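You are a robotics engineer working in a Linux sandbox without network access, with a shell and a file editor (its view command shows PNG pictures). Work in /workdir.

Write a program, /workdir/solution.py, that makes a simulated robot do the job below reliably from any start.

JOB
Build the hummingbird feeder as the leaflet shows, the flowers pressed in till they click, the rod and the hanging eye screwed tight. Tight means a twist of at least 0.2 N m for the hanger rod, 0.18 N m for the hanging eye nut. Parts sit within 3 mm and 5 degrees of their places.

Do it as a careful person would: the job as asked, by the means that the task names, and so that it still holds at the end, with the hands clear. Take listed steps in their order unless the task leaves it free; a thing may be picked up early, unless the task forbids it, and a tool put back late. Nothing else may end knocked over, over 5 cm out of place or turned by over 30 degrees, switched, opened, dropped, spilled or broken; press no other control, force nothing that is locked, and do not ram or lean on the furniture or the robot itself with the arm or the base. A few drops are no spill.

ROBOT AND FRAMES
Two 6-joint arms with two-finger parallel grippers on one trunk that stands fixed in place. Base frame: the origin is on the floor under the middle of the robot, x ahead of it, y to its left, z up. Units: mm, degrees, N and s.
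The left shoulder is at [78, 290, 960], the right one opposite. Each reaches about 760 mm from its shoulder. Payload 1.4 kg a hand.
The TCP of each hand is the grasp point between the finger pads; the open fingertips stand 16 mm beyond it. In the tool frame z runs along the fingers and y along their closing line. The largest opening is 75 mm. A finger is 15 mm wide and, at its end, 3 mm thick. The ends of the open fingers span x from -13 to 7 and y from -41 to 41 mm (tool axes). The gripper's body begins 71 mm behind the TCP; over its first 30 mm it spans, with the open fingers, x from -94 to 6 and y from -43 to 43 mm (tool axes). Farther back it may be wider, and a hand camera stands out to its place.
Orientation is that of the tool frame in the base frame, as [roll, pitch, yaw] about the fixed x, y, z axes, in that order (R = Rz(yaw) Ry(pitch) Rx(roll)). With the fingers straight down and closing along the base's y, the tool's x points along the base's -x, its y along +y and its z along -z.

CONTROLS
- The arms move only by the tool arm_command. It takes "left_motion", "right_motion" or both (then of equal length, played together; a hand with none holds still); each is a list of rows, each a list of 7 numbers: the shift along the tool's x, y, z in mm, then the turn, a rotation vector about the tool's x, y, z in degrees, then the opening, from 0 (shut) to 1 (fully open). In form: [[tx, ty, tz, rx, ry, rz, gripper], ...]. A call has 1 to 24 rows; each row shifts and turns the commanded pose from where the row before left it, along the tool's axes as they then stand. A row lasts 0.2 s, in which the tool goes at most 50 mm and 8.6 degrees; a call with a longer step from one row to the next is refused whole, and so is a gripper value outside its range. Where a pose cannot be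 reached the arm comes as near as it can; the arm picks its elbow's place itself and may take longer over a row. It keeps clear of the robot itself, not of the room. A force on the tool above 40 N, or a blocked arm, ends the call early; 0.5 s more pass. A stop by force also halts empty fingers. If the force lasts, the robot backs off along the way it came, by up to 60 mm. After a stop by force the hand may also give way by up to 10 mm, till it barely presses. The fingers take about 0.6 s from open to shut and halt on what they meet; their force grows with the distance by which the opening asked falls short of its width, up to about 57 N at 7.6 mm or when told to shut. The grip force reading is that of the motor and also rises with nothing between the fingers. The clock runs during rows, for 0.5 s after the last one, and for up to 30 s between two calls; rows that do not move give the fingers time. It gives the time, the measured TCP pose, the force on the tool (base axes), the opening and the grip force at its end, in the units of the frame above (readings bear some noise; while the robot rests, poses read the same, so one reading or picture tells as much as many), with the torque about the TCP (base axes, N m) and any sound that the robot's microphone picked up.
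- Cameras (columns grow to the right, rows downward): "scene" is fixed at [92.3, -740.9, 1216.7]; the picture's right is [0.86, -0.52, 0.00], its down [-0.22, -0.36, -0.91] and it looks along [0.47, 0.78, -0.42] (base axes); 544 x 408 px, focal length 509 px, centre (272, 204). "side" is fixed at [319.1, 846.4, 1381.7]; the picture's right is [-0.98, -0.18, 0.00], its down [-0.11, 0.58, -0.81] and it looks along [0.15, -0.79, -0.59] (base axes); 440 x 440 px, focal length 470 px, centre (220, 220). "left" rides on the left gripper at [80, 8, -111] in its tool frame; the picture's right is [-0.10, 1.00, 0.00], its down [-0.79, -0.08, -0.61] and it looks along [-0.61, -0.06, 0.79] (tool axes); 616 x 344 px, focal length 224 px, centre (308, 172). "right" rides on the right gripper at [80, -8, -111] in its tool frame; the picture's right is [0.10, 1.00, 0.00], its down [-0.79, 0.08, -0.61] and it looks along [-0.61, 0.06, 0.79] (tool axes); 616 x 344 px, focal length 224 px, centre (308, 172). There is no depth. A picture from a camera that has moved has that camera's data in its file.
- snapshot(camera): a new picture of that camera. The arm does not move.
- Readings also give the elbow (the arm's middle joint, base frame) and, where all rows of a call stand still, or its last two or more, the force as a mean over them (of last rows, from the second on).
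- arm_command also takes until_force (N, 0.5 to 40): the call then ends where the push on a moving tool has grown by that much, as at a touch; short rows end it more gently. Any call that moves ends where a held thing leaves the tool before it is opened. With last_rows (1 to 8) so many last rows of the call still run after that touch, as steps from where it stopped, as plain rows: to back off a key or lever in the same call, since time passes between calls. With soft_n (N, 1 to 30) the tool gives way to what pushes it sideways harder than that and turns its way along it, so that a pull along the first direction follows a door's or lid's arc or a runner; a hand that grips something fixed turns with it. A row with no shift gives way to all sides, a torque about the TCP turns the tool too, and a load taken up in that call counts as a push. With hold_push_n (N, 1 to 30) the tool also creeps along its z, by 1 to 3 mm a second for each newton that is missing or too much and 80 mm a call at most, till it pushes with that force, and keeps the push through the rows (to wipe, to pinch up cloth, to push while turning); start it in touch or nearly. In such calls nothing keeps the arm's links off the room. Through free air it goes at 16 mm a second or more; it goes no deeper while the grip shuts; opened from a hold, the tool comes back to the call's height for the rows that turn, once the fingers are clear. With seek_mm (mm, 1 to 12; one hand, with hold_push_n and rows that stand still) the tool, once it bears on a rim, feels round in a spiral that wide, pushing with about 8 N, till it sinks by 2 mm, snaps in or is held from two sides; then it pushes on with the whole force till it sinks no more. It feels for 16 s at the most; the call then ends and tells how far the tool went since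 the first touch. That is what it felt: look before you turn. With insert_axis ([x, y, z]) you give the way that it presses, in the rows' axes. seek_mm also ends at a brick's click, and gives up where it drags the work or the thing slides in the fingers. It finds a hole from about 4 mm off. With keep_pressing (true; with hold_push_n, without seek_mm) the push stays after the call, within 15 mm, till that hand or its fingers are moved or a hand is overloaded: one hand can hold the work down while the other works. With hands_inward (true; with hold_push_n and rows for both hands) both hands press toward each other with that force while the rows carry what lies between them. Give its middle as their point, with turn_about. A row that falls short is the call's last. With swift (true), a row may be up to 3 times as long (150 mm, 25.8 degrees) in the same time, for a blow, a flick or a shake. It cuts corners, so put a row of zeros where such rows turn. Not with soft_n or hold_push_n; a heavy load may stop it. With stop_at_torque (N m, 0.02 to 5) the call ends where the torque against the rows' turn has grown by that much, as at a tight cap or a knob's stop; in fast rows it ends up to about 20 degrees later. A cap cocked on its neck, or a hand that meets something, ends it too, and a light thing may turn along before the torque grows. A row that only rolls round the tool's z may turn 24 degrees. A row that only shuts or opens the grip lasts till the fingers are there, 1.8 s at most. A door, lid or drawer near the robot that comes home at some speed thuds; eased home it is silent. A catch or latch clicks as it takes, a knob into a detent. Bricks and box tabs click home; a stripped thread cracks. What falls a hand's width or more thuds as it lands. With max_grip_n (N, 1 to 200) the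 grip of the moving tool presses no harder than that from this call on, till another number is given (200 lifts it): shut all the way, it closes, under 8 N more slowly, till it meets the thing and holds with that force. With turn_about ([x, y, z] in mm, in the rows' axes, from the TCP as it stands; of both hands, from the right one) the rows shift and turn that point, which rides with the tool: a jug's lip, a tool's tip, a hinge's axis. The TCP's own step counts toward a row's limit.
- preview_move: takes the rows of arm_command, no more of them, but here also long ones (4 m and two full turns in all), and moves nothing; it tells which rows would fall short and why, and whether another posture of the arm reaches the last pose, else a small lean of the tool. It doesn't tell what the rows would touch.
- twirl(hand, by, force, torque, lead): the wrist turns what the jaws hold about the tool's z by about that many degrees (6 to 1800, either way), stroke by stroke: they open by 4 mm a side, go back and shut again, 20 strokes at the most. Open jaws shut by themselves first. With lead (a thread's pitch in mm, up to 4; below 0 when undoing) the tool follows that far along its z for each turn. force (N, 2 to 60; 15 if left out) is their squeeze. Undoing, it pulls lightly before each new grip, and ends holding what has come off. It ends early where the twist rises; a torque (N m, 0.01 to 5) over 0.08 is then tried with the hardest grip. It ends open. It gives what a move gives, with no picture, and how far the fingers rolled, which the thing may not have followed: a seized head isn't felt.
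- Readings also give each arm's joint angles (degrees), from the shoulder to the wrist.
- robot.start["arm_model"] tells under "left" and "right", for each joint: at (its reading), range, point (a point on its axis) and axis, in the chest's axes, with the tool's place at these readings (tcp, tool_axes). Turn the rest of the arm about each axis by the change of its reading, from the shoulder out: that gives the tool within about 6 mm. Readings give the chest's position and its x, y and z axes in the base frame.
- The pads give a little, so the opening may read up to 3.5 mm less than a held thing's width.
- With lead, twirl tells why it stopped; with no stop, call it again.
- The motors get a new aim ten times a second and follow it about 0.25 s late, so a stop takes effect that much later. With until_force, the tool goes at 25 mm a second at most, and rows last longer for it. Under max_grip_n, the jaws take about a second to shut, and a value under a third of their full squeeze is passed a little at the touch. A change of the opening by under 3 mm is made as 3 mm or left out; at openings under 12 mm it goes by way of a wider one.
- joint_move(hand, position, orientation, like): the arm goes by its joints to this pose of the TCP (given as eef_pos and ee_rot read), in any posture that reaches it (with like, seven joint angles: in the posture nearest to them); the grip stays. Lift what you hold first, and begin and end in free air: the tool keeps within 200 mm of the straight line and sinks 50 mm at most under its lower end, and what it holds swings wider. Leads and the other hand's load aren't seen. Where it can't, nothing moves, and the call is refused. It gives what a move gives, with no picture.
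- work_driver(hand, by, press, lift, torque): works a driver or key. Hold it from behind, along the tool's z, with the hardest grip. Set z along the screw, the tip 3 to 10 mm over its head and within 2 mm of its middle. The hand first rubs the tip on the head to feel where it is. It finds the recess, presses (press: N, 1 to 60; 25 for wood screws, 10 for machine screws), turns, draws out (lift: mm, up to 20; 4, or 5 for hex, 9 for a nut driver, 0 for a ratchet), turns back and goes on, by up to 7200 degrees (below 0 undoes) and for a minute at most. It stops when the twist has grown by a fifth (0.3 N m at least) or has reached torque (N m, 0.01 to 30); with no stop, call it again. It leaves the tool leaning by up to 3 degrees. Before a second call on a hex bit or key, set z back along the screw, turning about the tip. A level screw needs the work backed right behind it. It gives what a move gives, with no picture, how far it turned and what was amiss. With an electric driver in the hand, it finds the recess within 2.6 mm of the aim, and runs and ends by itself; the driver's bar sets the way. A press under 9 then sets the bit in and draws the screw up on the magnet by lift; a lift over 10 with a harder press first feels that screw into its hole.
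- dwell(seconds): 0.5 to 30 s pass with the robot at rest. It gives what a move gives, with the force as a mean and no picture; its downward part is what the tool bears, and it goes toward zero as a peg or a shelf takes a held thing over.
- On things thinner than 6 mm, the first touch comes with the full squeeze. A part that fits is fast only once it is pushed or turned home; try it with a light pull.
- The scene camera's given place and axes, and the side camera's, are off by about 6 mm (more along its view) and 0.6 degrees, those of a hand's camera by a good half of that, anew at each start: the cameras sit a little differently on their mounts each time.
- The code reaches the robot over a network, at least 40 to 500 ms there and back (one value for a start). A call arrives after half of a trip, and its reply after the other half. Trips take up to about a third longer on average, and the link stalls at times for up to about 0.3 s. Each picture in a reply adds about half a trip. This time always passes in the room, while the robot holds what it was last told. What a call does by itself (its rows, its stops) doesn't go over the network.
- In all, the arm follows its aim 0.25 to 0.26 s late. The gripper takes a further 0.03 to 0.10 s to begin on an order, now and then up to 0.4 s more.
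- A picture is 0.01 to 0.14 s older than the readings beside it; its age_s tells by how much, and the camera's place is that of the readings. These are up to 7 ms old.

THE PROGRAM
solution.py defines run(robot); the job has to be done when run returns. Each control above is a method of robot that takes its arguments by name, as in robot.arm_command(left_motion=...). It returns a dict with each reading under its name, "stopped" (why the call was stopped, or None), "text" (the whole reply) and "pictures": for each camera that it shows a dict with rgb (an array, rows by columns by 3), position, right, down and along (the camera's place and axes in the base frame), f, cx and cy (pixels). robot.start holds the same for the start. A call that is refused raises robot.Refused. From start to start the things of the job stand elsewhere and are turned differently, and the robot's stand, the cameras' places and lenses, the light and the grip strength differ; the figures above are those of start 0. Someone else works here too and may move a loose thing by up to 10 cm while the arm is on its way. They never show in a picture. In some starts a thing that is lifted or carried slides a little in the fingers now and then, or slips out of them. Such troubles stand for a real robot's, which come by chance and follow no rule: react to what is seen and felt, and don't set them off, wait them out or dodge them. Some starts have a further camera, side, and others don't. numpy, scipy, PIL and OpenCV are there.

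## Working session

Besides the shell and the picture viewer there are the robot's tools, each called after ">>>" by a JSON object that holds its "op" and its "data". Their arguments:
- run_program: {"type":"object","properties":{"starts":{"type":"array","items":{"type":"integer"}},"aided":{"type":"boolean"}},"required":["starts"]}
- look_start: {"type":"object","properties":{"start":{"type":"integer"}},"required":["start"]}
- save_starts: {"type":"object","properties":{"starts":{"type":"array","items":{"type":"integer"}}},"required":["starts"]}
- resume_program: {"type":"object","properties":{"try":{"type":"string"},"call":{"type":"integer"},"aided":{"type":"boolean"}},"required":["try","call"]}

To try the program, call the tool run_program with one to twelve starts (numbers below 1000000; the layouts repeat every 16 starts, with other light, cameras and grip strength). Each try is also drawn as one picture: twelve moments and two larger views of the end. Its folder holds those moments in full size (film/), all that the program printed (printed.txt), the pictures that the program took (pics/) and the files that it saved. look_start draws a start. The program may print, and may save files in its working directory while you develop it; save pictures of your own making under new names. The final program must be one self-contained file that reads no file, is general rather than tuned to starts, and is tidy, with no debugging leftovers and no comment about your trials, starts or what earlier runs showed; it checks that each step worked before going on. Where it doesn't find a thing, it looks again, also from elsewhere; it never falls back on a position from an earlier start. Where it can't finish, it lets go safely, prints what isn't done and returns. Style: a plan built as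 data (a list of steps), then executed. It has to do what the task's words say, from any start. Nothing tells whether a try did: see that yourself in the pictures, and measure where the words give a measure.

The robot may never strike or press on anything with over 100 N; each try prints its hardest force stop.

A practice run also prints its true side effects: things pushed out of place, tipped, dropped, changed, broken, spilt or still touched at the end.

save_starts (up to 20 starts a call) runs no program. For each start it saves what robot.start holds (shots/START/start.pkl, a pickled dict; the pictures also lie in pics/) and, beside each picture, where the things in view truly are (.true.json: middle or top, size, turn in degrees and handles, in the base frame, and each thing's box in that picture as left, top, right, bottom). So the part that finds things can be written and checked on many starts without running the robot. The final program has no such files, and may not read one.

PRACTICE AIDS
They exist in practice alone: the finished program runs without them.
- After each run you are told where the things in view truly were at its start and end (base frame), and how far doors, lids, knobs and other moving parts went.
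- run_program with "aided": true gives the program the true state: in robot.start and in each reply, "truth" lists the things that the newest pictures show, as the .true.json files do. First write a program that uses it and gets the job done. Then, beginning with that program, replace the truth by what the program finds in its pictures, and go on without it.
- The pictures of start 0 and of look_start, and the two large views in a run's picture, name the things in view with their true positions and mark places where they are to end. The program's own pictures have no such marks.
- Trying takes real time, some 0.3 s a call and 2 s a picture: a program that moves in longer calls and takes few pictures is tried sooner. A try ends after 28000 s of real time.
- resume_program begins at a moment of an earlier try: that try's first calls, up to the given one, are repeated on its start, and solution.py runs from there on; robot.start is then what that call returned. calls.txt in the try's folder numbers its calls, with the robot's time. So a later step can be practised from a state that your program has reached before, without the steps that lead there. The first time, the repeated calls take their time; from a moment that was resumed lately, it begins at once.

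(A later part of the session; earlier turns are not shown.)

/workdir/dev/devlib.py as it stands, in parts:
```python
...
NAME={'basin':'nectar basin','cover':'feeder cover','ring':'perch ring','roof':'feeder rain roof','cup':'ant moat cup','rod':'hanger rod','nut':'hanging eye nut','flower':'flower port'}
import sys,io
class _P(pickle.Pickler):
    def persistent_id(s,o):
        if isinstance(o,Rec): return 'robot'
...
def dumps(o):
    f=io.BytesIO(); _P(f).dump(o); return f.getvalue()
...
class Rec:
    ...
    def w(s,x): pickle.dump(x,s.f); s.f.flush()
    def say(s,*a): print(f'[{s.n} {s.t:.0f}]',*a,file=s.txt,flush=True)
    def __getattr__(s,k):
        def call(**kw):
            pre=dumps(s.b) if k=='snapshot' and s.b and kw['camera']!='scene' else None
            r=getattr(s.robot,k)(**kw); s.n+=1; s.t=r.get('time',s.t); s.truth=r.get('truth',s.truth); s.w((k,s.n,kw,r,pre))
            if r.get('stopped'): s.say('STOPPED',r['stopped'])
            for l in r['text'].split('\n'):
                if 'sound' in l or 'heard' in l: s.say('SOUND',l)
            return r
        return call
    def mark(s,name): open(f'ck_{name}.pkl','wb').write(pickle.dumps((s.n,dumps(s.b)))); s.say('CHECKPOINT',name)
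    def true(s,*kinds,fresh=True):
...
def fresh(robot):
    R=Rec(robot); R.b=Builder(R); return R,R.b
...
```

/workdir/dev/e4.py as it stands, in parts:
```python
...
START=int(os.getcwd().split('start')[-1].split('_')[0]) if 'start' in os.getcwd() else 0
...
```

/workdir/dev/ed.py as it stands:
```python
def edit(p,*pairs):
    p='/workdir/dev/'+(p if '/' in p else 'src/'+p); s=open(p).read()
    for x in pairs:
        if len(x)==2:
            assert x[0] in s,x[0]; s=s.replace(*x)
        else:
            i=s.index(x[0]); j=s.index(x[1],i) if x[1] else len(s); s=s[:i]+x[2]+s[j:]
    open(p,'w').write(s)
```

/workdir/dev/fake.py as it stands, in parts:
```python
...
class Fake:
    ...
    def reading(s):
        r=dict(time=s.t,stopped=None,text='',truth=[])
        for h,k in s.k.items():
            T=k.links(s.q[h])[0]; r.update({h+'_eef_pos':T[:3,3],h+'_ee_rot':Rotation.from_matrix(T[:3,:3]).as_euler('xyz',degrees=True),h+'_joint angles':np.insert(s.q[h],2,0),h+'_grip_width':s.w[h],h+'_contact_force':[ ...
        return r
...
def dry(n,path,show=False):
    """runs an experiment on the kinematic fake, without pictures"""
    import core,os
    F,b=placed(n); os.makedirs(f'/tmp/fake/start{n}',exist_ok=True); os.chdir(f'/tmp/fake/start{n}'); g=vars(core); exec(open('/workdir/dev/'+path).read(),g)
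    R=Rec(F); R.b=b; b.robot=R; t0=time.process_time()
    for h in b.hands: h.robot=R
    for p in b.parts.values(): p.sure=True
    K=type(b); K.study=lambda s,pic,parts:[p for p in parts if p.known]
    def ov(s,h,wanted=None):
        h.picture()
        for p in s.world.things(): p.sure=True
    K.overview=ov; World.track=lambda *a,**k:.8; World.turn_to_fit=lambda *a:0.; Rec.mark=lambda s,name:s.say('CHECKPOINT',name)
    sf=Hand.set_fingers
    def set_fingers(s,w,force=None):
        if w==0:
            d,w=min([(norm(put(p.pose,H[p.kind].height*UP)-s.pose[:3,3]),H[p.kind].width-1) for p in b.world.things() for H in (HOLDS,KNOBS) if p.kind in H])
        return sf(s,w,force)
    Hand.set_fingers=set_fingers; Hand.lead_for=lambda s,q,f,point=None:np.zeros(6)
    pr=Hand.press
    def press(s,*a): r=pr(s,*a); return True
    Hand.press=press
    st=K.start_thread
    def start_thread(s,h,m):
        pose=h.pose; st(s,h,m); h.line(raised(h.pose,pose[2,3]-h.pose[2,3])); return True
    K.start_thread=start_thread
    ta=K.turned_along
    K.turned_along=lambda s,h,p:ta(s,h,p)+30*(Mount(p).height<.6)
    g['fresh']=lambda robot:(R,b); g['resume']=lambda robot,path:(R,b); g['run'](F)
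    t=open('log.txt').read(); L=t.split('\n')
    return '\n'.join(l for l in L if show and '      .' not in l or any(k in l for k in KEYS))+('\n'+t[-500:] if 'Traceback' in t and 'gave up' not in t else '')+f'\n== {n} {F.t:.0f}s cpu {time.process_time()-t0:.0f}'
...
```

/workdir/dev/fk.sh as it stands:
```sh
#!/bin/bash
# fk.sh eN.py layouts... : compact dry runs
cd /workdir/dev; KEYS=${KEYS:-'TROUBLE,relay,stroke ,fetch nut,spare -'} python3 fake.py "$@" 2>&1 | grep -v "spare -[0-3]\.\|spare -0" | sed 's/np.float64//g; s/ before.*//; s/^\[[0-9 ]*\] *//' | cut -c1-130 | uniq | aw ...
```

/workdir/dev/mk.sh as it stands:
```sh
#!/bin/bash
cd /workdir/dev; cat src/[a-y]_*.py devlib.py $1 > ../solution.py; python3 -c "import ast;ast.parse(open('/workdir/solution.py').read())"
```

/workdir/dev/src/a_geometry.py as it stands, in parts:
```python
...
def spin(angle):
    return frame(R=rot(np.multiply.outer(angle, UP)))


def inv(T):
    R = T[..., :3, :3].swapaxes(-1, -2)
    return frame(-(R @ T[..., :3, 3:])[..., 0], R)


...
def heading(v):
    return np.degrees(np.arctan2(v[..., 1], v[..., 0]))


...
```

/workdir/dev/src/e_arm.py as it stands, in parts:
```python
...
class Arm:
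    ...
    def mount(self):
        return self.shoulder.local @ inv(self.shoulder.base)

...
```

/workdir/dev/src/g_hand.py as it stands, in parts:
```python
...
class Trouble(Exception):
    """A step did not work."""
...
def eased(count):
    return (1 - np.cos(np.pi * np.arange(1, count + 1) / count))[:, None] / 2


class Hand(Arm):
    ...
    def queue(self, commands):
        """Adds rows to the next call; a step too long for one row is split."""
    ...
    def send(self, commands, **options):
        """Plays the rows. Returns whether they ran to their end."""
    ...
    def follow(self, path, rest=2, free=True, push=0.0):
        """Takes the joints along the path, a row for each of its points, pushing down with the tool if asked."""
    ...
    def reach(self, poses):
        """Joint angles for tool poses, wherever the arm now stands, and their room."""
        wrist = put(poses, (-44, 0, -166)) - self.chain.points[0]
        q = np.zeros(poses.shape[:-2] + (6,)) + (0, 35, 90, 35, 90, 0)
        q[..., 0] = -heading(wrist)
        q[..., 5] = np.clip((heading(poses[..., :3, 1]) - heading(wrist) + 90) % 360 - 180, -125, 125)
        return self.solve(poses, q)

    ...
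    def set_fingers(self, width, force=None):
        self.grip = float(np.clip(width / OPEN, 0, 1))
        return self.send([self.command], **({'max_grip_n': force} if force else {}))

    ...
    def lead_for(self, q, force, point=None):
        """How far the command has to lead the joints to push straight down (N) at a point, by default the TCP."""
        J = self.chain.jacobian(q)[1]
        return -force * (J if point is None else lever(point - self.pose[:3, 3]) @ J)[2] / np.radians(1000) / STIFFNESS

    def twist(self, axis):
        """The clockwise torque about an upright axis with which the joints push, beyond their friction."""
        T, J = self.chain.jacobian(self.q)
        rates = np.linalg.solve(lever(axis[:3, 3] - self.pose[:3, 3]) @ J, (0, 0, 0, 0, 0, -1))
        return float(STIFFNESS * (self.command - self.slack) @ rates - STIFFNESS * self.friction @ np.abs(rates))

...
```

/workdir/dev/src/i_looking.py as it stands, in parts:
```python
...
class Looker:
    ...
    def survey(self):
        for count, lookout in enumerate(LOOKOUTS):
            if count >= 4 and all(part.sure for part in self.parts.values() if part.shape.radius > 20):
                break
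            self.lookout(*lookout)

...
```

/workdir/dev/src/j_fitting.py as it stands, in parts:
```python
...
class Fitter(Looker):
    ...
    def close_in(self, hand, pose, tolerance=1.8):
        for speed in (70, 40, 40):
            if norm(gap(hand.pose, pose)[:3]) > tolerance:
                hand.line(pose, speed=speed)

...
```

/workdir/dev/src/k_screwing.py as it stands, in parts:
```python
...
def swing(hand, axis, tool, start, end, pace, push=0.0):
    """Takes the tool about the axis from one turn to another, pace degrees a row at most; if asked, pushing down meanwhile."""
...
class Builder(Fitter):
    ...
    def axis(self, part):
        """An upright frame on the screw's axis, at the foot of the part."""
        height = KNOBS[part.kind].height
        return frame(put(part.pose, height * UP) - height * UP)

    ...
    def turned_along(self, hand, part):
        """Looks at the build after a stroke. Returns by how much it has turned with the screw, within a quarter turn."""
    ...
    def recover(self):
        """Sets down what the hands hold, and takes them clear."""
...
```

```bash
cd /workdir/dev; cat >> devlib.py <<'E'
class Timeout(BaseException): pass
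def attempt(R,b,name,f,*a,tries=3):
    for k in range(tries):
        try:
            r=f(*a); R.mark(name); return r
        except Trouble as e:
            R.say('TROUBLE',name,e); os.path.exists('trouble.pkl') or open('trouble.pkl','wb').write(dumps(b))
            try: b.recover()
            except Trouble as e: R.say('TROUBLE in recover',e)
    raise Trouble('gave up '+name)
E
python3 - <<'E'
from ed import edit
edit('./devlib.py',("            pre=dumps(s.b)","            if time.time()-T0>LIMIT: raise Timeout()\n            pre=dumps(s.b)"),("import sys,io\n","import sys,io\nT0=time.time(); LIMIT=7200\n"),
("f'[{s.n} {s.t:.0f}]'","f'[{s.n} {s.t:.0f}]'"),("s.say('CHECKPOINT',name)","s.say('CHECKPOINT',name,'real',round(time.time()-T0),'cpu',round(time.process_time()))"))
E
cat > e6.py <<'E'
LIMIT=6600
def probe(R,b,stroke,mount,push,start,steps,grip=200):
    hand,part=stroke.hand,mount.part; axis=b.axis(part); s=hand.side
    b.close_in(hand,axis@spin(start)@stroke.tool,2.5); hand.set_fingers(0,grip)
    def note(a): R.say('    probe',push,a,'twist %.2f'%hand.twist(axis),'T',hand.reading[s+'_ft_torque'],'F',hand.reading[s+'_contact_force'],'lag %.1f'%(heading((inv(axis)@hand.pose)[:3,1])-heading((spin(a)@stroke.tool)[:3,1])),hand.width,R.true(part.kind,'basin') if R.truth else '')
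    note(start); a=start
    hand.send([hand.command+hand.lead_for(hand.q,share*push) for share in (.3,.6,1,1)]); note(a)
    for d in steps:
        path=hand.reach(axis@spin(a+eased(int(abs(d)/4)+2)[:,0]*d)@stroke.tool)[0]; a+=d
        ok=hand.follow(path,free=False,push=push); note(a)
        if not ok: break
    hand.queue([hand.slack+hand.lead_for(hand.q,share*push) for share in (0.6,0.3,-0.1,-0.1)]); hand.set_fingers(hand.width+17)
    swing(hand,axis,stroke.tool,a,stroke.start,24); R.say('    along',b.turned_along(hand,part),mount.height,R.true(part.kind,'basin','ring') if R.truth else '')
def torque_tests(R,b,stroke,mount,top):
    for push in (8,14,21,28):
        if push<=top: probe(R,b,stroke,mount,push,stroke.start,[-8,-8,-8,-16])
    probe(R,b,stroke,mount,30,stroke.start-30,[4,4,4,4,8])
    probe(R,b,stroke,mount,top,stroke.start,[-16,-16,-16])
def run(robot):
    R,b=fresh(robot)
    try:
        b.survey(); R.mark('survey')
        attempt(R,b,'cover',b.fit,'cover'); attempt(R,b,'space',b.clear_space); attempt(R,b,'ring',b.fit,'ring')
        if START%16 in (3,7,11,0,12,9):
            for i in range(4): attempt(R,b,f'flower{i}',b.click_in)
            m=attempt(R,b,'rod',b.screw_on,'rod'); attempt(R,b,'roof',b.fit,'roof'); attempt(R,b,'cup',b.fit,'cup'); m=attempt(R,b,'nut',b.screw_on,'nut')
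            return
        top=(21,28)[START%2]
        m=attempt(R,b,'rod',b.screw_on,'rod'); s=attempt(R,b,'roddown',b.run_down,m); attempt(R,b,'rodtight',torque_tests,R,b,s,m,top,tries=1); b.recover()
        attempt(R,b,'roof',b.fit,'roof'); attempt(R,b,'cup',b.fit,'cup')
        m=attempt(R,b,'nut',b.screw_on,'nut'); s=attempt(R,b,'nutdown',b.run_down,m); attempt(R,b,'nuttight',torque_tests,R,b,s,m,top,tries=1); b.recover()
    except (Exception,Timeout): R.say(traceback.format_exc())
E
KEYS='TROUBLE,relay,stroke ,spare -' ./fk.sh e6.py 0 1 2 3 4 5 6 7 9 11 12 15
```

```text
(no output)
```

```bash
cd /workdir/dev; python3 - <<'E'
from ed import edit
edit('./devlib.py',("import sys,io\n","import sys,io,traceback\nSTART=int(os.getcwd().split('start')[-1].split('_')[0]) if 'start' in os.getcwd() else 0\n"))
edit('./fake.py',("g=vars(core); exec(","g=vars(core); g['START']=n; exec("))
E
KEYS='TROUBLE,relay,stroke ,spare -' ./fk.sh e6.py 0 1 2 3 4 5 6 7 9 11 12 15
```

```text
== 0 396s cpu 26; 
stroke left 0.0 97.5 -127.5; relay nut right 0.29 6.51 [361.6, 58.7, 757.2] False; stroke left 0.0 97.5 -127.5; == 1 790s cpu 31; 
stroke left 7.5 97.5 -127.5; relay nut right 0.7 6.37 [417.2, 21.0, 757.1] False; stroke left 7.5 75.0 -105.0; == 2 760s cpu 30; 
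== 3 397s cpu 25; 
stroke left 7.5 97.5 -127.5; stroke left 15.0 60.0 -97.5; == 4 752s cpu 24; 
stroke left 7.5 97.5 -127.5; relay nut right 1.16 6.81 [470.5, -37.5, 757.2] False; move left [478.2, -7.7, 811.1] 25.97 spare -6.58; stroke left 7.5 97.5 -127.5; == 5 789s cpu 34; 
stroke left 45.0 37.5 -90.0; stroke left 45.0 30.0 -82.5; move right [250.0, -380.0, 990.0] 0.0 spare -8.66; == 6 838s cpu 25; 
relay cup left 2.26 0.3 [412.0, 393.8, 744.1] True; relay flower left 1.63 0.38 [412.0, 310.5, 744.1] True; relay flower left 12.6 2.95 [376.7, 362.9, 747.1] False; == 7 473s cpu 81; 
relay nut right 4.34 7.2 [413.8, -157.4, 757.2] False; == 9 416s cpu 35; 
relay nut right 0.36 7.09 [448.8, -55.5, 757.1] False; == 11 424s cpu 36; 
relay nut left 5.99 6.82 [391.9, -86.2, 757.2] False; == 12 451s cpu 57; 
stroke left 7.5 105.0 -120.0; stroke left 30.0 67.5 -82.5; == 15 783s cpu 41; 
```

```bash
cd /workdir/dev; rm -f cams.pkl cams2.pkl cams3.pkl; df -h /workdir /tmp | cat; du -sh ../runs; free -m; ./mk.sh e6.py
```

```text
Filesystem      Size  Used Avail Use% Mounted on
/dev/vda        252G  5.6G   76G   7% /
/dev/vda        252G  5.6G   76G   7% /
1.6G	../runs
               total        used        free      shared  buff/cache   available
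Mem:            3984         339        2627          13        1250        3644
Swap:              0           0           0
```

>>> {"op": "run_program", "data": {"starts": [0,1,2,3,4,5,6,7,9,11,12,15], "aided": true}}

```text
start 0: the program ran to its end; ended at 1102 s after 601 calls; force stops 0; side effects: none; picture: runs/015_start0/film.png
truly, at the start (base frame, mm): nectar basin middle [568.0, 35.0, 778.0], turned 52.0 degrees; feeder cover middle [452.0, 370.0, 758.0], turned -79.0 degrees; perch ring middle [481.0, -180.0, 752.0], turned -101.0 degrees; feeder rain roof middle [623.0, 322.0, 766.0], turned -89.0 degrees; ant moat cup middle [431.0, 82.0, 758.0], turned -99.0 degrees; hanger rod middle [523.0, -319.0, 813.0], turned -89.0 degrees; hanging eye nut middle [393.0, -324.0, 756.0], turned 82.0 degrees; flower port middle [397.0, 155.0, 756.0], turned 115.0 degrees; flower port middle [393.0, -7.0, 756.0], turned -157.0 degrees; flower port middle [358.0, 48.0, 747.0], turned -88.0 degrees; flower port middle [652.0, 209.0, 756.0], turned -156.0 degrees; feeder parts board middle [547.0, 71.0, 744.0], turned -89.0 degrees
truly, at the end (base frame, mm): nectar basin middle [637.0, 30.0, 778.0], turned 68.0 degrees; feeder cover middle [637.0, 29.0, 787.0], turned -53.0 degrees; perch ring middle [637.0, 29.0, 791.0], turned -52.0 degrees; feeder rain roof middle [623.0, 322.0, 766.0], turned -89.0 degrees; ant moat cup middle [431.0, 82.0, 758.0], turned -99.0 degrees; hanger rod middle [524.0, -320.0, 813.0], turned -89.0 degrees; hanging eye nut middle [394.0, -324.0, 756.0], turned 82.0 degrees; flower port middle [359.0, 147.0, 747.0], turned 18.0 degrees; flower port middle [611.0, 64.0, 786.0], turned -86.0 degrees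; flower port middle [664.0, -6.0, 786.0], turned -50.0 degrees; flower port middle [602.0, 2.0, 786.0], turned -127.0 degrees; feeder parts board middle [548.0, 71.0, 744.0], turned -89.0 degrees

start 1: the program ran to its end; ended at 577 s after 370 calls; force stops 0; side effects: none; picture: runs/015_start1/film.png
truly, at the start (base frame, mm): nectar basin middle [437.0, 224.0, 778.0], turned -90.0 degrees; feeder cover middle [409.0, 525.0, 758.0], turned -80.0 degrees; perch ring middle [412.0, 40.0, 752.0], turned 97.0 degrees; feeder rain roof middle [625.0, 478.0, 766.0], turned 94.0 degrees; ant moat cup middle [595.0, 78.0, 758.0], turned -19.0 degrees; hanger rod middle [465.0, -166.0, 813.0], turned -90.0 degrees; hanging eye nut middle [533.0, -198.0, 756.0], turned -107.0 degrees; flower port middle [600.0, 199.0, 756.0], turned 43.0 degrees; flower port middle [312.0, 304.0, 747.0], turned -179.0 degrees; flower port middle [552.0, 320.0, 756.0], turned 24.0 degrees; flower port middle [639.0, 263.0, 756.0], turned 163.0 degrees; feeder parts board middle [497.0, 224.0, 744.0], turned -90.0 degrees
truly, at the end (base frame, mm): nectar basin middle [495.0, -185.0, 778.0], turned -150.0 degrees; feeder cover middle [495.0, -185.0, 787.0], turned -174.0 degrees; perch ring middle [495.0, -185.0, 791.0], turned 96.0 degrees; feeder rain roof middle [625.0, 478.0, 766.0], turned 94.0 degrees; ant moat cup middle [595.0, 78.0, 758.0], turned -19.0 degrees; hanger rod middle [495.0, -185.0, 878.0], turned -102.0 degrees; hanging eye nut middle [547.0, -233.0, 747.0], turned -47.0 degrees; flower port middle [600.0, 199.0, 756.0], turned 43.0 degrees; flower port middle [312.0, 304.0, 747.0], turned -179.0 degrees; flower port middle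 [552.0, 320.0, 756.0], turned 24.0 degrees; flower port middle [639.0, 263.0, 756.0], turned 163.0 degrees; feeder parts board middle [497.0, 224.0, 744.0], turned -90.0 degrees; feeder leaflet middle [806.0, -23.0, 868.0], turned -94.0 degrees

start 2: the program ran to its end; ended at 231 s after 140 calls; force stops 0; side effects: none; picture: runs/015_start2/film.png
truly, at the start (base frame, mm): nectar basin middle [476.0, 197.0, 778.0], turned -156.0 degrees; feeder cover middle [450.0, 481.0, 758.0], turned -79.0 degrees; perch ring middle [559.0, -58.0, 752.0], turned -170.0 degrees; feeder rain roof middle [621.0, 432.0, 766.0], turned -89.0 degrees; ant moat cup middle [406.0, 5.0, 758.0], turned 55.0 degrees; hanger rod middle [517.0, -209.0, 813.0], turned -89.0 degrees; hanging eye nut middle [398.0, -214.0, 756.0], turned -170.0 degrees; flower port middle [354.0, 240.0, 747.0], turned -33.0 degrees; flower port middle [357.0, 145.0, 747.0], turned 89.0 degrees; flower port middle [646.0, 307.0, 756.0], turned -170.0 degrees; flower port middle [600.0, 190.0, 756.0], turned 50.0 degrees; feeder parts board middle [543.0, 182.0, 744.0], turned -89.0 degrees
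truly, at the end (base frame, mm): nectar basin middle [472.0, 198.0, 778.0], turned -156.0 degrees; feeder cover middle [472.0, 199.0, 787.0], turned -120.0 degrees; perch ring middle [472.0, 198.0, 791.0], turned 150.0 degrees; feeder rain roof middle [621.0, 432.0, 766.0], turned -89.0 degrees; ant moat cup middle [406.0, 5.0, 758.0], turned 55.0 degrees; hanger rod middle [517.0, -209.0, 813.0], turned -89.0 degrees; hanging eye nut middle [398.0, -214.0, 756.0], turned -170.0 degrees; flower port middle [354.0, 240.0, 747.0], turned -33.0 degrees; flower port middle [357.0, 145.0, 747.0], turned 89.0 degrees; flower port middle [646.0, 307.0, 756.0], turned -170.0 degrees; flower port middle [600.0, 190.0, 756.0], turned 50.0 degrees; feeder parts board middle [543.0, 182.0, 744.0], turned -89.0 degrees

start 3: the program ran to its end; ended at 494 s after 317 calls; force stops 0; side effects: none; picture: runs/015_start3/film.png
truly, at the start (base frame, mm): nectar basin middle [475.0, 63.0, 778.0], turned 177.0 degrees; feeder cover middle [448.0, 320.0, 758.0], turned -80.0 degrees; perch ring middle [468.0, -230.0, 752.0], turned -102.0 degrees; feeder rain roof middle [657.0, 137.0, 766.0], turned 72.0 degrees; ant moat cup middle [621.0, -136.0, 758.0], turned 76.0 degrees; hanger rod middle [508.0, -370.0, 813.0], turned -90.0 degrees; hanging eye nut middle [375.0, -401.0, 756.0], turned 124.0 degrees; flower port middle [355.0, 175.0, 743.0], turned -131.0 degrees; flower port middle [380.0, -62.0, 756.0], turned 59.0 degrees; flower port middle [468.0, 200.0, 756.0], turned -90.0 degrees; flower port middle [675.0, 1.0, 756.0], turned -12.0 degrees; feeder parts board middle [538.0, 20.0, 744.0], turned -90.0 degrees
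truly, at the end (base frame, mm): nectar basin middle [476.0, 68.0, 778.0], turned -180.0 degrees; feeder cover middle [477.0, 69.0, 787.0], turned -115.0 degrees; perch ring middle [477.0, 69.0, 791.0], turned -25.0 degrees; feeder rain roof middle [657.0, 137.0, 766.0], turned 72.0 degrees; ant moat cup middle [621.0, -136.0, 758.0], turned 76.0 degrees; hanger rod middle [508.0, -370.0, 813.0], turned -90.0 degrees; hanging eye nut middle [375.0, -400.0, 756.0], turned 124.0 degrees; flower port middle [355.0, 175.0, 743.0], turned -131.0 degrees; flower port middle [380.0, -62.0, 756.0], turned 59.0 degrees; flower port middle [468.0, 200.0, 756.0], turned -90.0 degrees; flower port middle [688.0, 1.0, 756.0], turned 1.0 degrees; feeder parts board middle [538.0, 20.0, 744.0], turned -90.0 degrees; feeder leaflet middle [873.0, -198.0, 868.0], turned -84.0 degrees

start 4: the program ran to its end; ended at 692 s after 489 calls; force stops 0; side effects: none; picture: runs/015_start4/film.png
truly, at the start (base frame, mm): nectar basin middle [478.0, 170.0, 778.0], turned -90.0 degrees; feeder cover middle [448.0, 470.0, 758.0], turned -80.0 degrees; perch ring middle [430.0, -46.0, 752.0], turned -19.0 degrees; feeder rain roof middle [660.0, 364.0, 766.0], turned 128.0 degrees; ant moat cup middle [620.0, 45.0, 758.0], turned 103.0 degrees; hanger rod middle [508.0, -220.0, 813.0], turned -90.0 degrees; hanging eye nut middle [536.0, -270.0, 747.0], turned 136.0 degrees; flower port middle [635.0, 189.0, 756.0], turned 5.0 degrees; flower port middle [358.0, 98.0, 747.0], turned 104.0 degrees; flower port middle [377.0, 278.0, 756.0], turned -4.0 degrees; flower port middle [468.0, 290.0, 756.0], turned -90.0 degrees
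truly, at the end (base frame, mm): nectar basin middle [468.0, 175.0, 778.0], turned -6.0 degrees; feeder cover middle [467.0, 175.0, 787.0], turned -41.0 degrees; perch ring middle [467.0, 175.0, 791.0], turned 49.0 degrees; feeder rain roof middle [657.0, 361.0, 766.0], turned 128.0 degrees; ant moat cup middle [620.0, 45.0, 758.0], turned 103.0 degrees; hanger rod middle [468.0, 175.0, 870.0], turned 46.0 degrees; hanging eye nut middle [536.0, -270.0, 747.0], turned 136.0 degrees; flower port middle [635.0, 189.0, 756.0], turned 5.0 degrees; flower port middle [358.0, 98.0, 747.0], turned 104.0 degrees; flower port middle [377.0, 278.0, 756.0], turned -4.0 degrees; flower port middle [468.0, 290.0, 756.0], turned -90.0 degrees; feeder parts board middle [538.0, 170.0, 744.0], turned -90.0 degrees
truly, parts that move: meter cupboard door turns from 0 (shut) to 105 (open) degrees: 0 at the start, 0 to 0 on the way, 0 at the end

start 5: the program ran to its end; ended at 629 s after 426 calls; force stops 0; side effects: none; picture: runs/015_start5/film.png
truly, at the start (base frame, mm): nectar basin middle [428.0, 220.0, 778.0], turned -90.0 degrees; feeder cover middle [360.0, 494.0, 758.0], turned 52.0 degrees; perch ring middle [533.0, -19.0, 752.0], turned 32.0 degrees; feeder rain roof middle [568.0, 470.0, 766.0], turned -90.0 degrees; ant moat cup middle [312.0, 81.0, 757.0], turned 31.0 degrees; hanger rod middle [458.0, -170.0, 813.0], turned -90.0 degrees; hanging eye nut middle [554.0, -168.0, 756.0], turned 161.0 degrees; flower port middle [328.0, 219.0, 756.0], turned 157.0 degrees; flower port middle [612.0, 219.0, 756.0], turned 77.0 degrees; flower port middle [541.0, 320.0, 756.0], turned 27.0 degrees; flower port middle [332.0, 316.0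, 756.0], turned 68.0 degrees; feeder parts board middle [488.0, 220.0, 744.0], turned -90.0 degrees
truly, at the end (base frame, mm): nectar basin middle [465.0, 236.0, 778.0], turned -43.0 degrees; feeder cover middle [465.0, 236.0, 787.0], turned 45.0 degrees; perch ring middle [465.0, 236.0, 791.0], turned 135.0 degrees; feeder rain roof middle [566.0, 472.0, 766.0], turned -86.0 degrees; ant moat cup middle [311.0, 81.0, 756.0], turned 32.0 degrees; hanger rod middle [465.0, 236.0, 870.0], turned -21.0 degrees; hanging eye nut middle [554.0, -168.0, 756.0], turned 161.0 degrees; flower port middle [328.0, 219.0, 756.0], turned 157.0 degrees; flower port middle [612.0, 219.0, 756.0], turned 77.0 degrees; flower port middle [541.0, 320.0, 756.0], turned 27.0 degrees; flower port middle [332.0, 316.0, 756.0], turned 68.0 degrees; feeder parts board middle [488.0, 220.0, 744.0], turned -90.0 degrees
truly, parts that move: meter cupboard door turns from 0 (shut) to 105 (open) degrees: 0 at the start, 0 to 0 on the way, 0 at the end

start 6: the program ran to its end; ended at 375 s after 263 calls; force stops 0; side effects: none; picture: runs/015_start6/film.png
truly, at the start (base frame, mm): nectar basin middle [555.0, 68.0, 778.0], turned 138.0 degrees; feeder cover middle [461.0, 381.0, 758.0], turned -80.0 degrees; perch ring middle [564.0, -163.0, 752.0], turned 89.0 degrees; feeder rain roof middle [718.0, 303.0, 766.0], turned 5.0 degrees; ant moat cup middle [390.0, 11.0, 758.0], turned -57.0 degrees; hanger rod middle [515.0, -310.0, 813.0], turned -90.0 degrees; hanging eye nut middle [441.0, -94.0, 756.0], turned 74.0 degrees; flower port middle [431.0, 81.0, 756.0], turned -11.0 degrees; flower port middle [522.0, 253.0, 756.0], turned 178.0 degrees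; flower port middle [480.0, 261.0, 756.0], turned -90.0 degrees; flower port middle [586.0, 310.0, 756.0], turned -153.0 degrees
truly, at the end (base frame, mm): nectar basin middle [644.0, 1.0, 778.0], turned 144.0 degrees; feeder cover middle [644.0, 1.0, 787.0], turned -99.0 degrees; perch ring middle [644.0, 2.0, 791.0], turned 81.0 degrees; feeder rain roof middle [718.0, 303.0, 766.0], turned 5.0 degrees; ant moat cup middle [390.0, 11.0, 758.0], turned -57.0 degrees; hanger rod middle [644.0, 1.0, 874.0], turned -148.0 degrees; hanging eye nut middle [441.0, -94.0, 756.0], turned 74.0 degrees; flower port middle [431.0, 81.0, 756.0], turned -11.0 degrees; flower port middle [522.0, 253.0, 756.0], turned 178.0 degrees; flower port middle [479.0, 261.0, 756.0], turned -90.0 degrees; flower port middle [586.0, 310.0, 756.0], turned -153.0 degrees; feeder parts board middle [548.0, 80.0, 744.0], turned -90.0 degrees; feeder leaflet middle [870.0, -171.0, 868.0], turned -95.0 degrees

start 7: the program ran to its end; ended at 543 s after 244 calls; force stops 0; side effects: none; picture: runs/015_start7/film.png
truly, at the start (base frame, mm): nectar basin middle [478.0, 73.0, 778.0], turned -89.0 degrees; feeder cover middle [412.0, 358.0, 758.0], turned -11.0 degrees; perch ring middle [474.0, -177.0, 752.0], turned -101.0 degrees; feeder rain roof middle [672.0, 272.0, 766.0], turned 147.0 degrees; ant moat cup middle [589.0, 18.0, 758.0], turned -79.0 degrees; hanger rod middle [517.0, -316.0, 813.0], turned -89.0 degrees; hanging eye nut middle [407.0, -364.0, 747.0], turned 131.0 degrees; flower port middle [382.0, 131.0, 756.0], turned 79.0 degrees; flower port middle [590.0, 77.0, 756.0], turned -174.0 degrees; flower port middle [449.0, 158.0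, 752.0], turned -69.0 degrees; flower port middle [486.0, -33.0, 756.0], turned 108.0 degrees; feeder parts board middle [538.0, 74.0, 744.0], turned -89.0 degrees
truly, at the end (base frame, mm): nectar basin middle [475.0, 78.0, 778.0], turned -88.0 degrees; feeder cover middle [476.0, 77.0, 787.0], turned -56.0 degrees; perch ring middle [476.0, 78.0, 791.0], turned -56.0 degrees; feeder rain roof middle [672.0, 272.0, 766.0], turned 147.0 degrees; ant moat cup middle [494.0, 367.0, 758.0], turned -33.0 degrees; hanger rod middle [517.0, -316.0, 813.0], turned -89.0 degrees; hanging eye nut middle [407.0, -364.0, 747.0], turned 131.0 degrees; flower port middle [382.0, 131.0, 756.0], turned 79.0 degrees; flower port middle [451.0, 114.0, 786.0], turned 155.0 degrees; flower port middle [449.0, 158.0, 753.0], turned -69.0 degrees; flower port middle [439.0, 52.0, 786.0], turned 62.0 degrees; feeder parts board middle [538.0, 74.0, 744.0], turned -89.0 degrees

start 9: the program ran to its end; ended at 413 s after 328 calls; force stops 0; side effects: none; picture: runs/015_start9/film.png
truly, at the start (base frame, mm): nectar basin middle [486.0, 74.0, 778.0], turned -90.0 degrees; feeder cover middle [456.0, 374.0, 758.0], turned -80.0 degrees; perch ring middle [476.0, -176.0, 752.0], turned -102.0 degrees; feeder rain roof middle [706.0, 252.0, 766.0], turned 31.0 degrees; ant moat cup middle [452.0, -29.0, 758.0], turned 1.0 degrees; hanger rod middle [516.0, -316.0, 813.0], turned -90.0 degrees; hanging eye nut middle [590.0, -339.0, 756.0], turned 153.0 degrees; flower port middle [382.0, 92.0, 756.0], turned -108.0 degrees; flower port middle [363.0, 238.0, 747.0], turned -78.0 degrees; flower port middle [553.0, 259.0, 756.0], turned -124.0 degrees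; flower port middle [666.0, -39.0, 756.0], turned 67.0 degrees; feeder parts board middle [546.0, 74.0, 744.0], turned -90.0 degrees
truly, at the end (base frame, mm): nectar basin middle [493.0, 61.0, 778.0], turned -84.0 degrees; feeder cover middle [493.0, 62.0, 787.0], turned -61.0 degrees; perch ring middle [493.0, 62.0, 791.0], turned -62.0 degrees; feeder rain roof middle [706.0, 252.0, 766.0], turned 31.0 degrees; ant moat cup middle [452.0, -29.0, 758.0], turned 1.0 degrees; hanger rod middle [516.0, -316.0, 813.0], turned -90.0 degrees; hanging eye nut middle [590.0, -339.0, 756.0], turned 153.0 degrees; flower port middle [382.0, 92.0, 756.0], turned -108.0 degrees; flower port middle [363.0, 238.0, 747.0], turned -78.0 degrees; flower port middle [553.0, 259.0, 756.0], turned -124.0 degrees; flower port middle [669.0, -35.0, 753.0], turned 61.0 degrees; feeder parts board middle [546.0, 74.0, 744.0], turned -90.0 degrees; feeder leaflet middle [898.0, -82.0, 868.0], turned -89.0 degrees

start 11: the program ran to its end; ended at 647 s after 469 calls; force stops 0; side effects: none; picture: runs/015_start11/film.png
truly, at the start (base frame, mm): nectar basin middle [491.0, 180.0, 778.0], turned -99.0 degrees; feeder cover middle [441.0, 445.0, 758.0], turned -79.0 degrees; perch ring middle [602.0, -55.0, 752.0], turned -57.0 degrees; feeder rain roof middle [611.0, 397.0, 766.0], turned -89.0 degrees; ant moat cup middle [433.0, -67.0, 758.0], turned -6.0 degrees; hanger rod middle [511.0, -244.0, 813.0], turned -89.0 degrees; hanging eye nut middle [396.0, -260.0, 756.0], turned -9.0 degrees; flower port middle [611.0, 180.0, 756.0], turned 119.0 degrees; flower port middle [382.0, 229.0, 756.0], turned 1.0 degrees; flower port middle [616.0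, 280.0, 756.0], turned -161.0 degrees; flower port middle [357.0, -43.0, 744.0], turned -159.0 degrees; feeder parts board middle [535.0, 146.0, 744.0], turned -89.0 degrees
truly, at the end (base frame, mm): nectar basin middle [486.0, 173.0, 778.0], turned -110.0 degrees; feeder cover middle [486.0, 173.0, 787.0], turned -150.0 degrees; perch ring middle [486.0, 173.0, 791.0], turned -60.0 degrees; feeder rain roof middle [611.0, 394.0, 766.0], turned -104.0 degrees; ant moat cup middle [433.0, -67.0, 758.0], turned -6.0 degrees; hanger rod middle [486.0, 173.0, 878.0], turned -77.0 degrees; hanging eye nut middle [396.0, -260.0, 756.0], turned -9.0 degrees; flower port middle [508.0, 135.0, 786.0], turned 104.0 degrees; flower port middle [448.0, 152.0, 786.0], turned -70.0 degrees; flower port middle [464.0, 212.0, 786.0], turned 148.0 degrees; flower port middle [524.0, 195.0, 786.0], turned -17.0 degrees; feeder parts board middle [535.0, 146.0, 744.0], turned -89.0 degrees; feeder leaflet middle [886.0, 48.0, 868.0], turned -89.0 degrees
truly, parts that move: meter cupboard door turns from 0 (shut) to 105 (open) degrees: 0 at the start, 0 to 0 on the way, 0 at the end

start 12: the program ran to its end; ended at 200 s after 135 calls; force stops 0; side effects: none; picture: runs/015_start12/film.png
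truly, at the start (base frame, mm): nectar basin middle [474.0, 179.0, 778.0], turned -91.0 degrees; feeder cover middle [451.0, 480.0, 758.0], turned -81.0 degrees; perch ring middle [459.0, -70.0, 752.0], turned -103.0 degrees; feeder rain roof middle [720.0, 426.0, 765.0], turned -141.0 degrees; ant moat cup middle [620.0, 33.0, 758.0], turned 75.0 degrees; hanger rod middle [496.0, -211.0, 813.0], turned -91.0 degrees; hanging eye nut middle [483.0, 85.0, 756.0], turned -169.0 degrees; flower port middle [590.0, 224.0, 756.0], turned 154.0 degrees; flower port middle [360.0, 202.0, 747.0], turned 113.0 degrees; flower port middle [640.0, 295.0, 756.0], turned 102.0 degrees; flower port middle [518.0, 358.0, 756.0], turned 121.0 degrees
truly, at the end (base frame, mm): nectar basin middle [475.0, 179.0, 778.0], turned -91.0 degrees; feeder cover middle [474.0, 180.0, 787.0], turned -120.0 degrees; perch ring middle [475.0, 180.0, 791.0], turned -120.0 degrees; feeder rain roof middle [720.0, 426.0, 765.0], turned -141.0 degrees; ant moat cup middle [620.0, 33.0, 758.0], turned 75.0 degrees; hanger rod middle [496.0, -211.0, 813.0], turned -91.0 degrees; hanging eye nut middle [483.0, 85.0, 756.0], turned -169.0 degrees; flower port middle [590.0, 224.0, 756.0], turned 154.0 degrees; flower port middle [360.0, 202.0, 747.0], turned 113.0 degrees; flower port middle [640.0, 295.0, 756.0], turned 102.0 degrees; flower port middle [518.0, 358.0, 756.0], turned 121.0 degrees; feeder parts board middle [534.0, 178.0, 744.0], turned -91.0 degrees

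start 15: the program ran to its end; ended at 531 s after 529 calls; force stops 0; side effects: none; picture: runs/015_start15/film.png
truly, at the start (base frame, mm): nectar basin middle [518.0, 234.0, 778.0], turned 3.0 degrees; feeder cover middle [438.0, 505.0, 758.0], turned -78.0 degrees; perch ring middle [493.0, -49.0, 752.0], turned 1.0 degrees; feeder rain roof middle [681.0, 466.0, 766.0], turned 40.0 degrees; ant moat cup middle [500.0, 91.0, 758.0], turned -167.0 degrees; hanger rod middle [518.0, -183.0, 813.0], turned -88.0 degrees; hanging eye nut middle [354.0, -94.0, 743.0], turned -70.0 degrees; flower port middle [415.0, 194.0, 756.0], turned -19.0 degrees; flower port middle [631.0, 161.0, 756.0], turned -6.0 degrees; flower port middle [656.0, 333.0, 756.0], turned 177.0 degrees; flower port middle [585.0, 90.0, 756.0], turned -78.0 degrees; feeder parts board middle [537.0, 207.0, 744.0], turned -88.0 degrees
truly, at the end (base frame, mm): nectar basin middle [528.0, 241.0, 778.0], turned 3.0 degrees; feeder cover middle [528.0, 241.0, 787.0], turned -125.0 degrees; perch ring middle [528.0, 241.0, 791.0], turned 55.0 degrees; feeder rain roof middle [681.0, 466.0, 766.0], turned 40.0 degrees; ant moat cup middle [500.0, 91.0, 758.0], turned -167.0 degrees; hanger rod middle [515.0, -176.0, 813.0], turned -82.0 degrees; hanging eye nut middle [354.0, -94.0, 743.0], turned -70.0 degrees; flower port middle [415.0, 194.0, 756.0], turned -19.0 degrees; flower port middle [631.0, 161.0, 756.0], turned -6.0 degrees; flower port middle [656.0, 333.0, 756.0], turned 177.0 degrees; flower port middle [585.0, 90.0, 756.0], turned -78.0 degrees; feeder parts board middle [537.0, 207.0, 744.0], turned -88.0 degrees; feeder leaflet middle [881.0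, 50.0, 868.0], turned -101.0 degrees
```

```bash
cd /workdir/runs; for s in 0 1 2 3 4 5 6 7 9 11 12 15; do echo "== $s"; grep -E "TROUBLE|CHECKPOINT|Error|Timeout" 015_start$s/log.txt | sed 's/CHECKPOINT/CK/; s/TROUBLE/!!/' | cut -c1-90 | tr '\n' ';'; echo; done
```

```text
== 0
[8 17] CK survey real 58 cpu 4;[42 71] CK cover real 405 cpu 8;[42 71] CK space real 409 cpu 11;[80 139] CK ring real 807 cpu 17;[130 222] CK flower0 real 1323 cpu 25;[159 283] !! flower1 the left arm does not reach;[217 391] CK flower1 real 2151 cpu 48;[273 500] !! flower2 the right arm does not reach;[357 668] CK flower2 real 3719 cpu 94;[397 740] !! flower3 the flower does not click;[448 836] !! flower3 the flower does not click;[590 1070] !! flower3 the basin is not where it was;
== 1
[8 15] CK survey real 55 cpu 5;[39 55] CK cover real 309 cpu 8;[39 55] CK space real 310 cpu 10;[73 107] CK ring real 624 cpu 20;[223 253] !! rod the rod does not go in;[301 423] !! rod the rod is nowhere to be seen;[368 573] !! rod the rod is nowhere to be seen;
== 2
[8 15] CK survey real 56 cpu 5;[41 58] CK cover real 321 cpu 8;[41 58] CK space real 323 cpu 11;[86 121] !! ring the ring is not on its seat;[113 178] !! ring the ring is nowhere to be seen;[138 228] !! ring the ring is nowhere to be seen;
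== 3
[8 15] CK survey real 55 cpu 5;[65 91] CK cover real 552 cpu 10;[65 91] CK space real 554 cpu 12;[97 142] CK ring real 811 cpu 16;[144 229] !! flower0 the flower does not click;[291 433] !! flower0 the flower does not go in;[314 489] !! flower0 the fingers missed the flower;
== 4
[8 15] CK survey real 55 cpu 6;[52 67] CK cover real 369 cpu 10;[52 67] CK space real 371 cpu 12;[82 114] CK ring real 623 cpu 20;[211 248] CK rod real 1605 cpu 39;[311 442] CK roddown real 2634 cpu 49;[403 545] CK rodtight real 3402 cpu 53;[425 582] !! roof the basin is not where it was;[453 628] !! roof the basin is not where it was;[479 671] !! roof the basin is not where it was;
== 5
[8 14] CK survey real 50 cpu 5;[39 53] CK cover real 290 cpu 8;[39 53] CK space real 294 cpu 13;[71 101] CK ring real 544 cpu 18;[83 124] !! rod the rod slipped out;[139 207] CK rod real 1107 cpu 30;[228 378] CK roddown real 2190 cpu 39;[337 491] CK rodtight real 2973 cpu 45;[357 521] !! roof the basin is not where it was;[390 568] !! roof the basin is not where it was;[416 609] !! roof the basin is not where it was;
== 6
[8 14] CK survey real 53 cpu 5;[64 72] CK cover real 451 cpu 9;[64 72] CK space real 454 cpu 12;[97 119] CK ring real 770 cpu 16;[107 136] !! rod the rod sits badly in the fingers;[165 204] CK rod real 1347 cpu 24;[196 257] !! roddown the left arm does not reach;[226 310] !! roddown the left arm does not reach;[260 369] !! roddown the left arm was stopped in its stroke;
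== 7
[8 15] CK survey real 54 cpu 6;[12 22] !! cover the cover is not where it was;[54 80] CK cover real 467 cpu 11;[90 180] CK space real 909 cpu 68;[128 259] CK ring real 1307 cpu 75;[175 347] CK flower0 real 1840 cpu 97;[226 424] CK flower1 real 2219 cpu 106;[230 432] !! flower2 no hand gets the flower to its seat;[234 467] !! flower2 no hand gets the flower to its seat;[242 510] !! flower2 no hand gets the flower to its seat;
== 9
[8 13] CK survey real 48 cpu 6;[39 48] CK cover real 283 cpu 8;[39 48] CK space real 294 cpu 19;[43 66] !! ring the ring is not where it was;[78 108] CK ring real 651 cpu 27;[176 206] !! flower0 the flower does not click;[233 276] !! flower0 the flower does not click;[318 394] !! flower0 the flower does not click;
== 11
[8 14] CK survey real 49 cpu 5;[39 53] CK cover real 306 cpu 7;[39 53] CK space real 308 cpu 9;[77 106] CK ring real 621 cpu 16;[128 177] CK flower0 real 1065 cpu 26;[173 236] CK flower1 real 1433 cpu 34;[213 301] CK flower2 real 1877 cpu 44;[336 448] CK flower3 real 2658 cpu 71;[387 509] CK rod real 3044 cpu 77;[405 538] !! roof the basin is not where it was;[432 582] !! roof the basin is not where it was;[459 626] !! roof the basin is not where it was;
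== 12
[8 13] CK survey real 48 cpu 5;[52 58] CK cover real 307 cpu 8;[52 58] CK space real 310 cpu 11;[79 97] !! ring the ring is not on its seat;[106 145] !! ring the ring is nowhere to be seen;[133 197] !! ring the ring is nowhere to be seen;
== 15
[8 13] CK survey real 51 cpu 4;[12 18] !! cover the cover is not where it was;[50 62] CK cover real 342 cpu 9;[50 62] CK space real 345 cpu 12;[82 106] CK ring real 623 cpu 17;[227 232] !! rod the rod does not go in;[372 370] !! rod the rod does not go in;[519 513] !! rod the rod does not go in;
```

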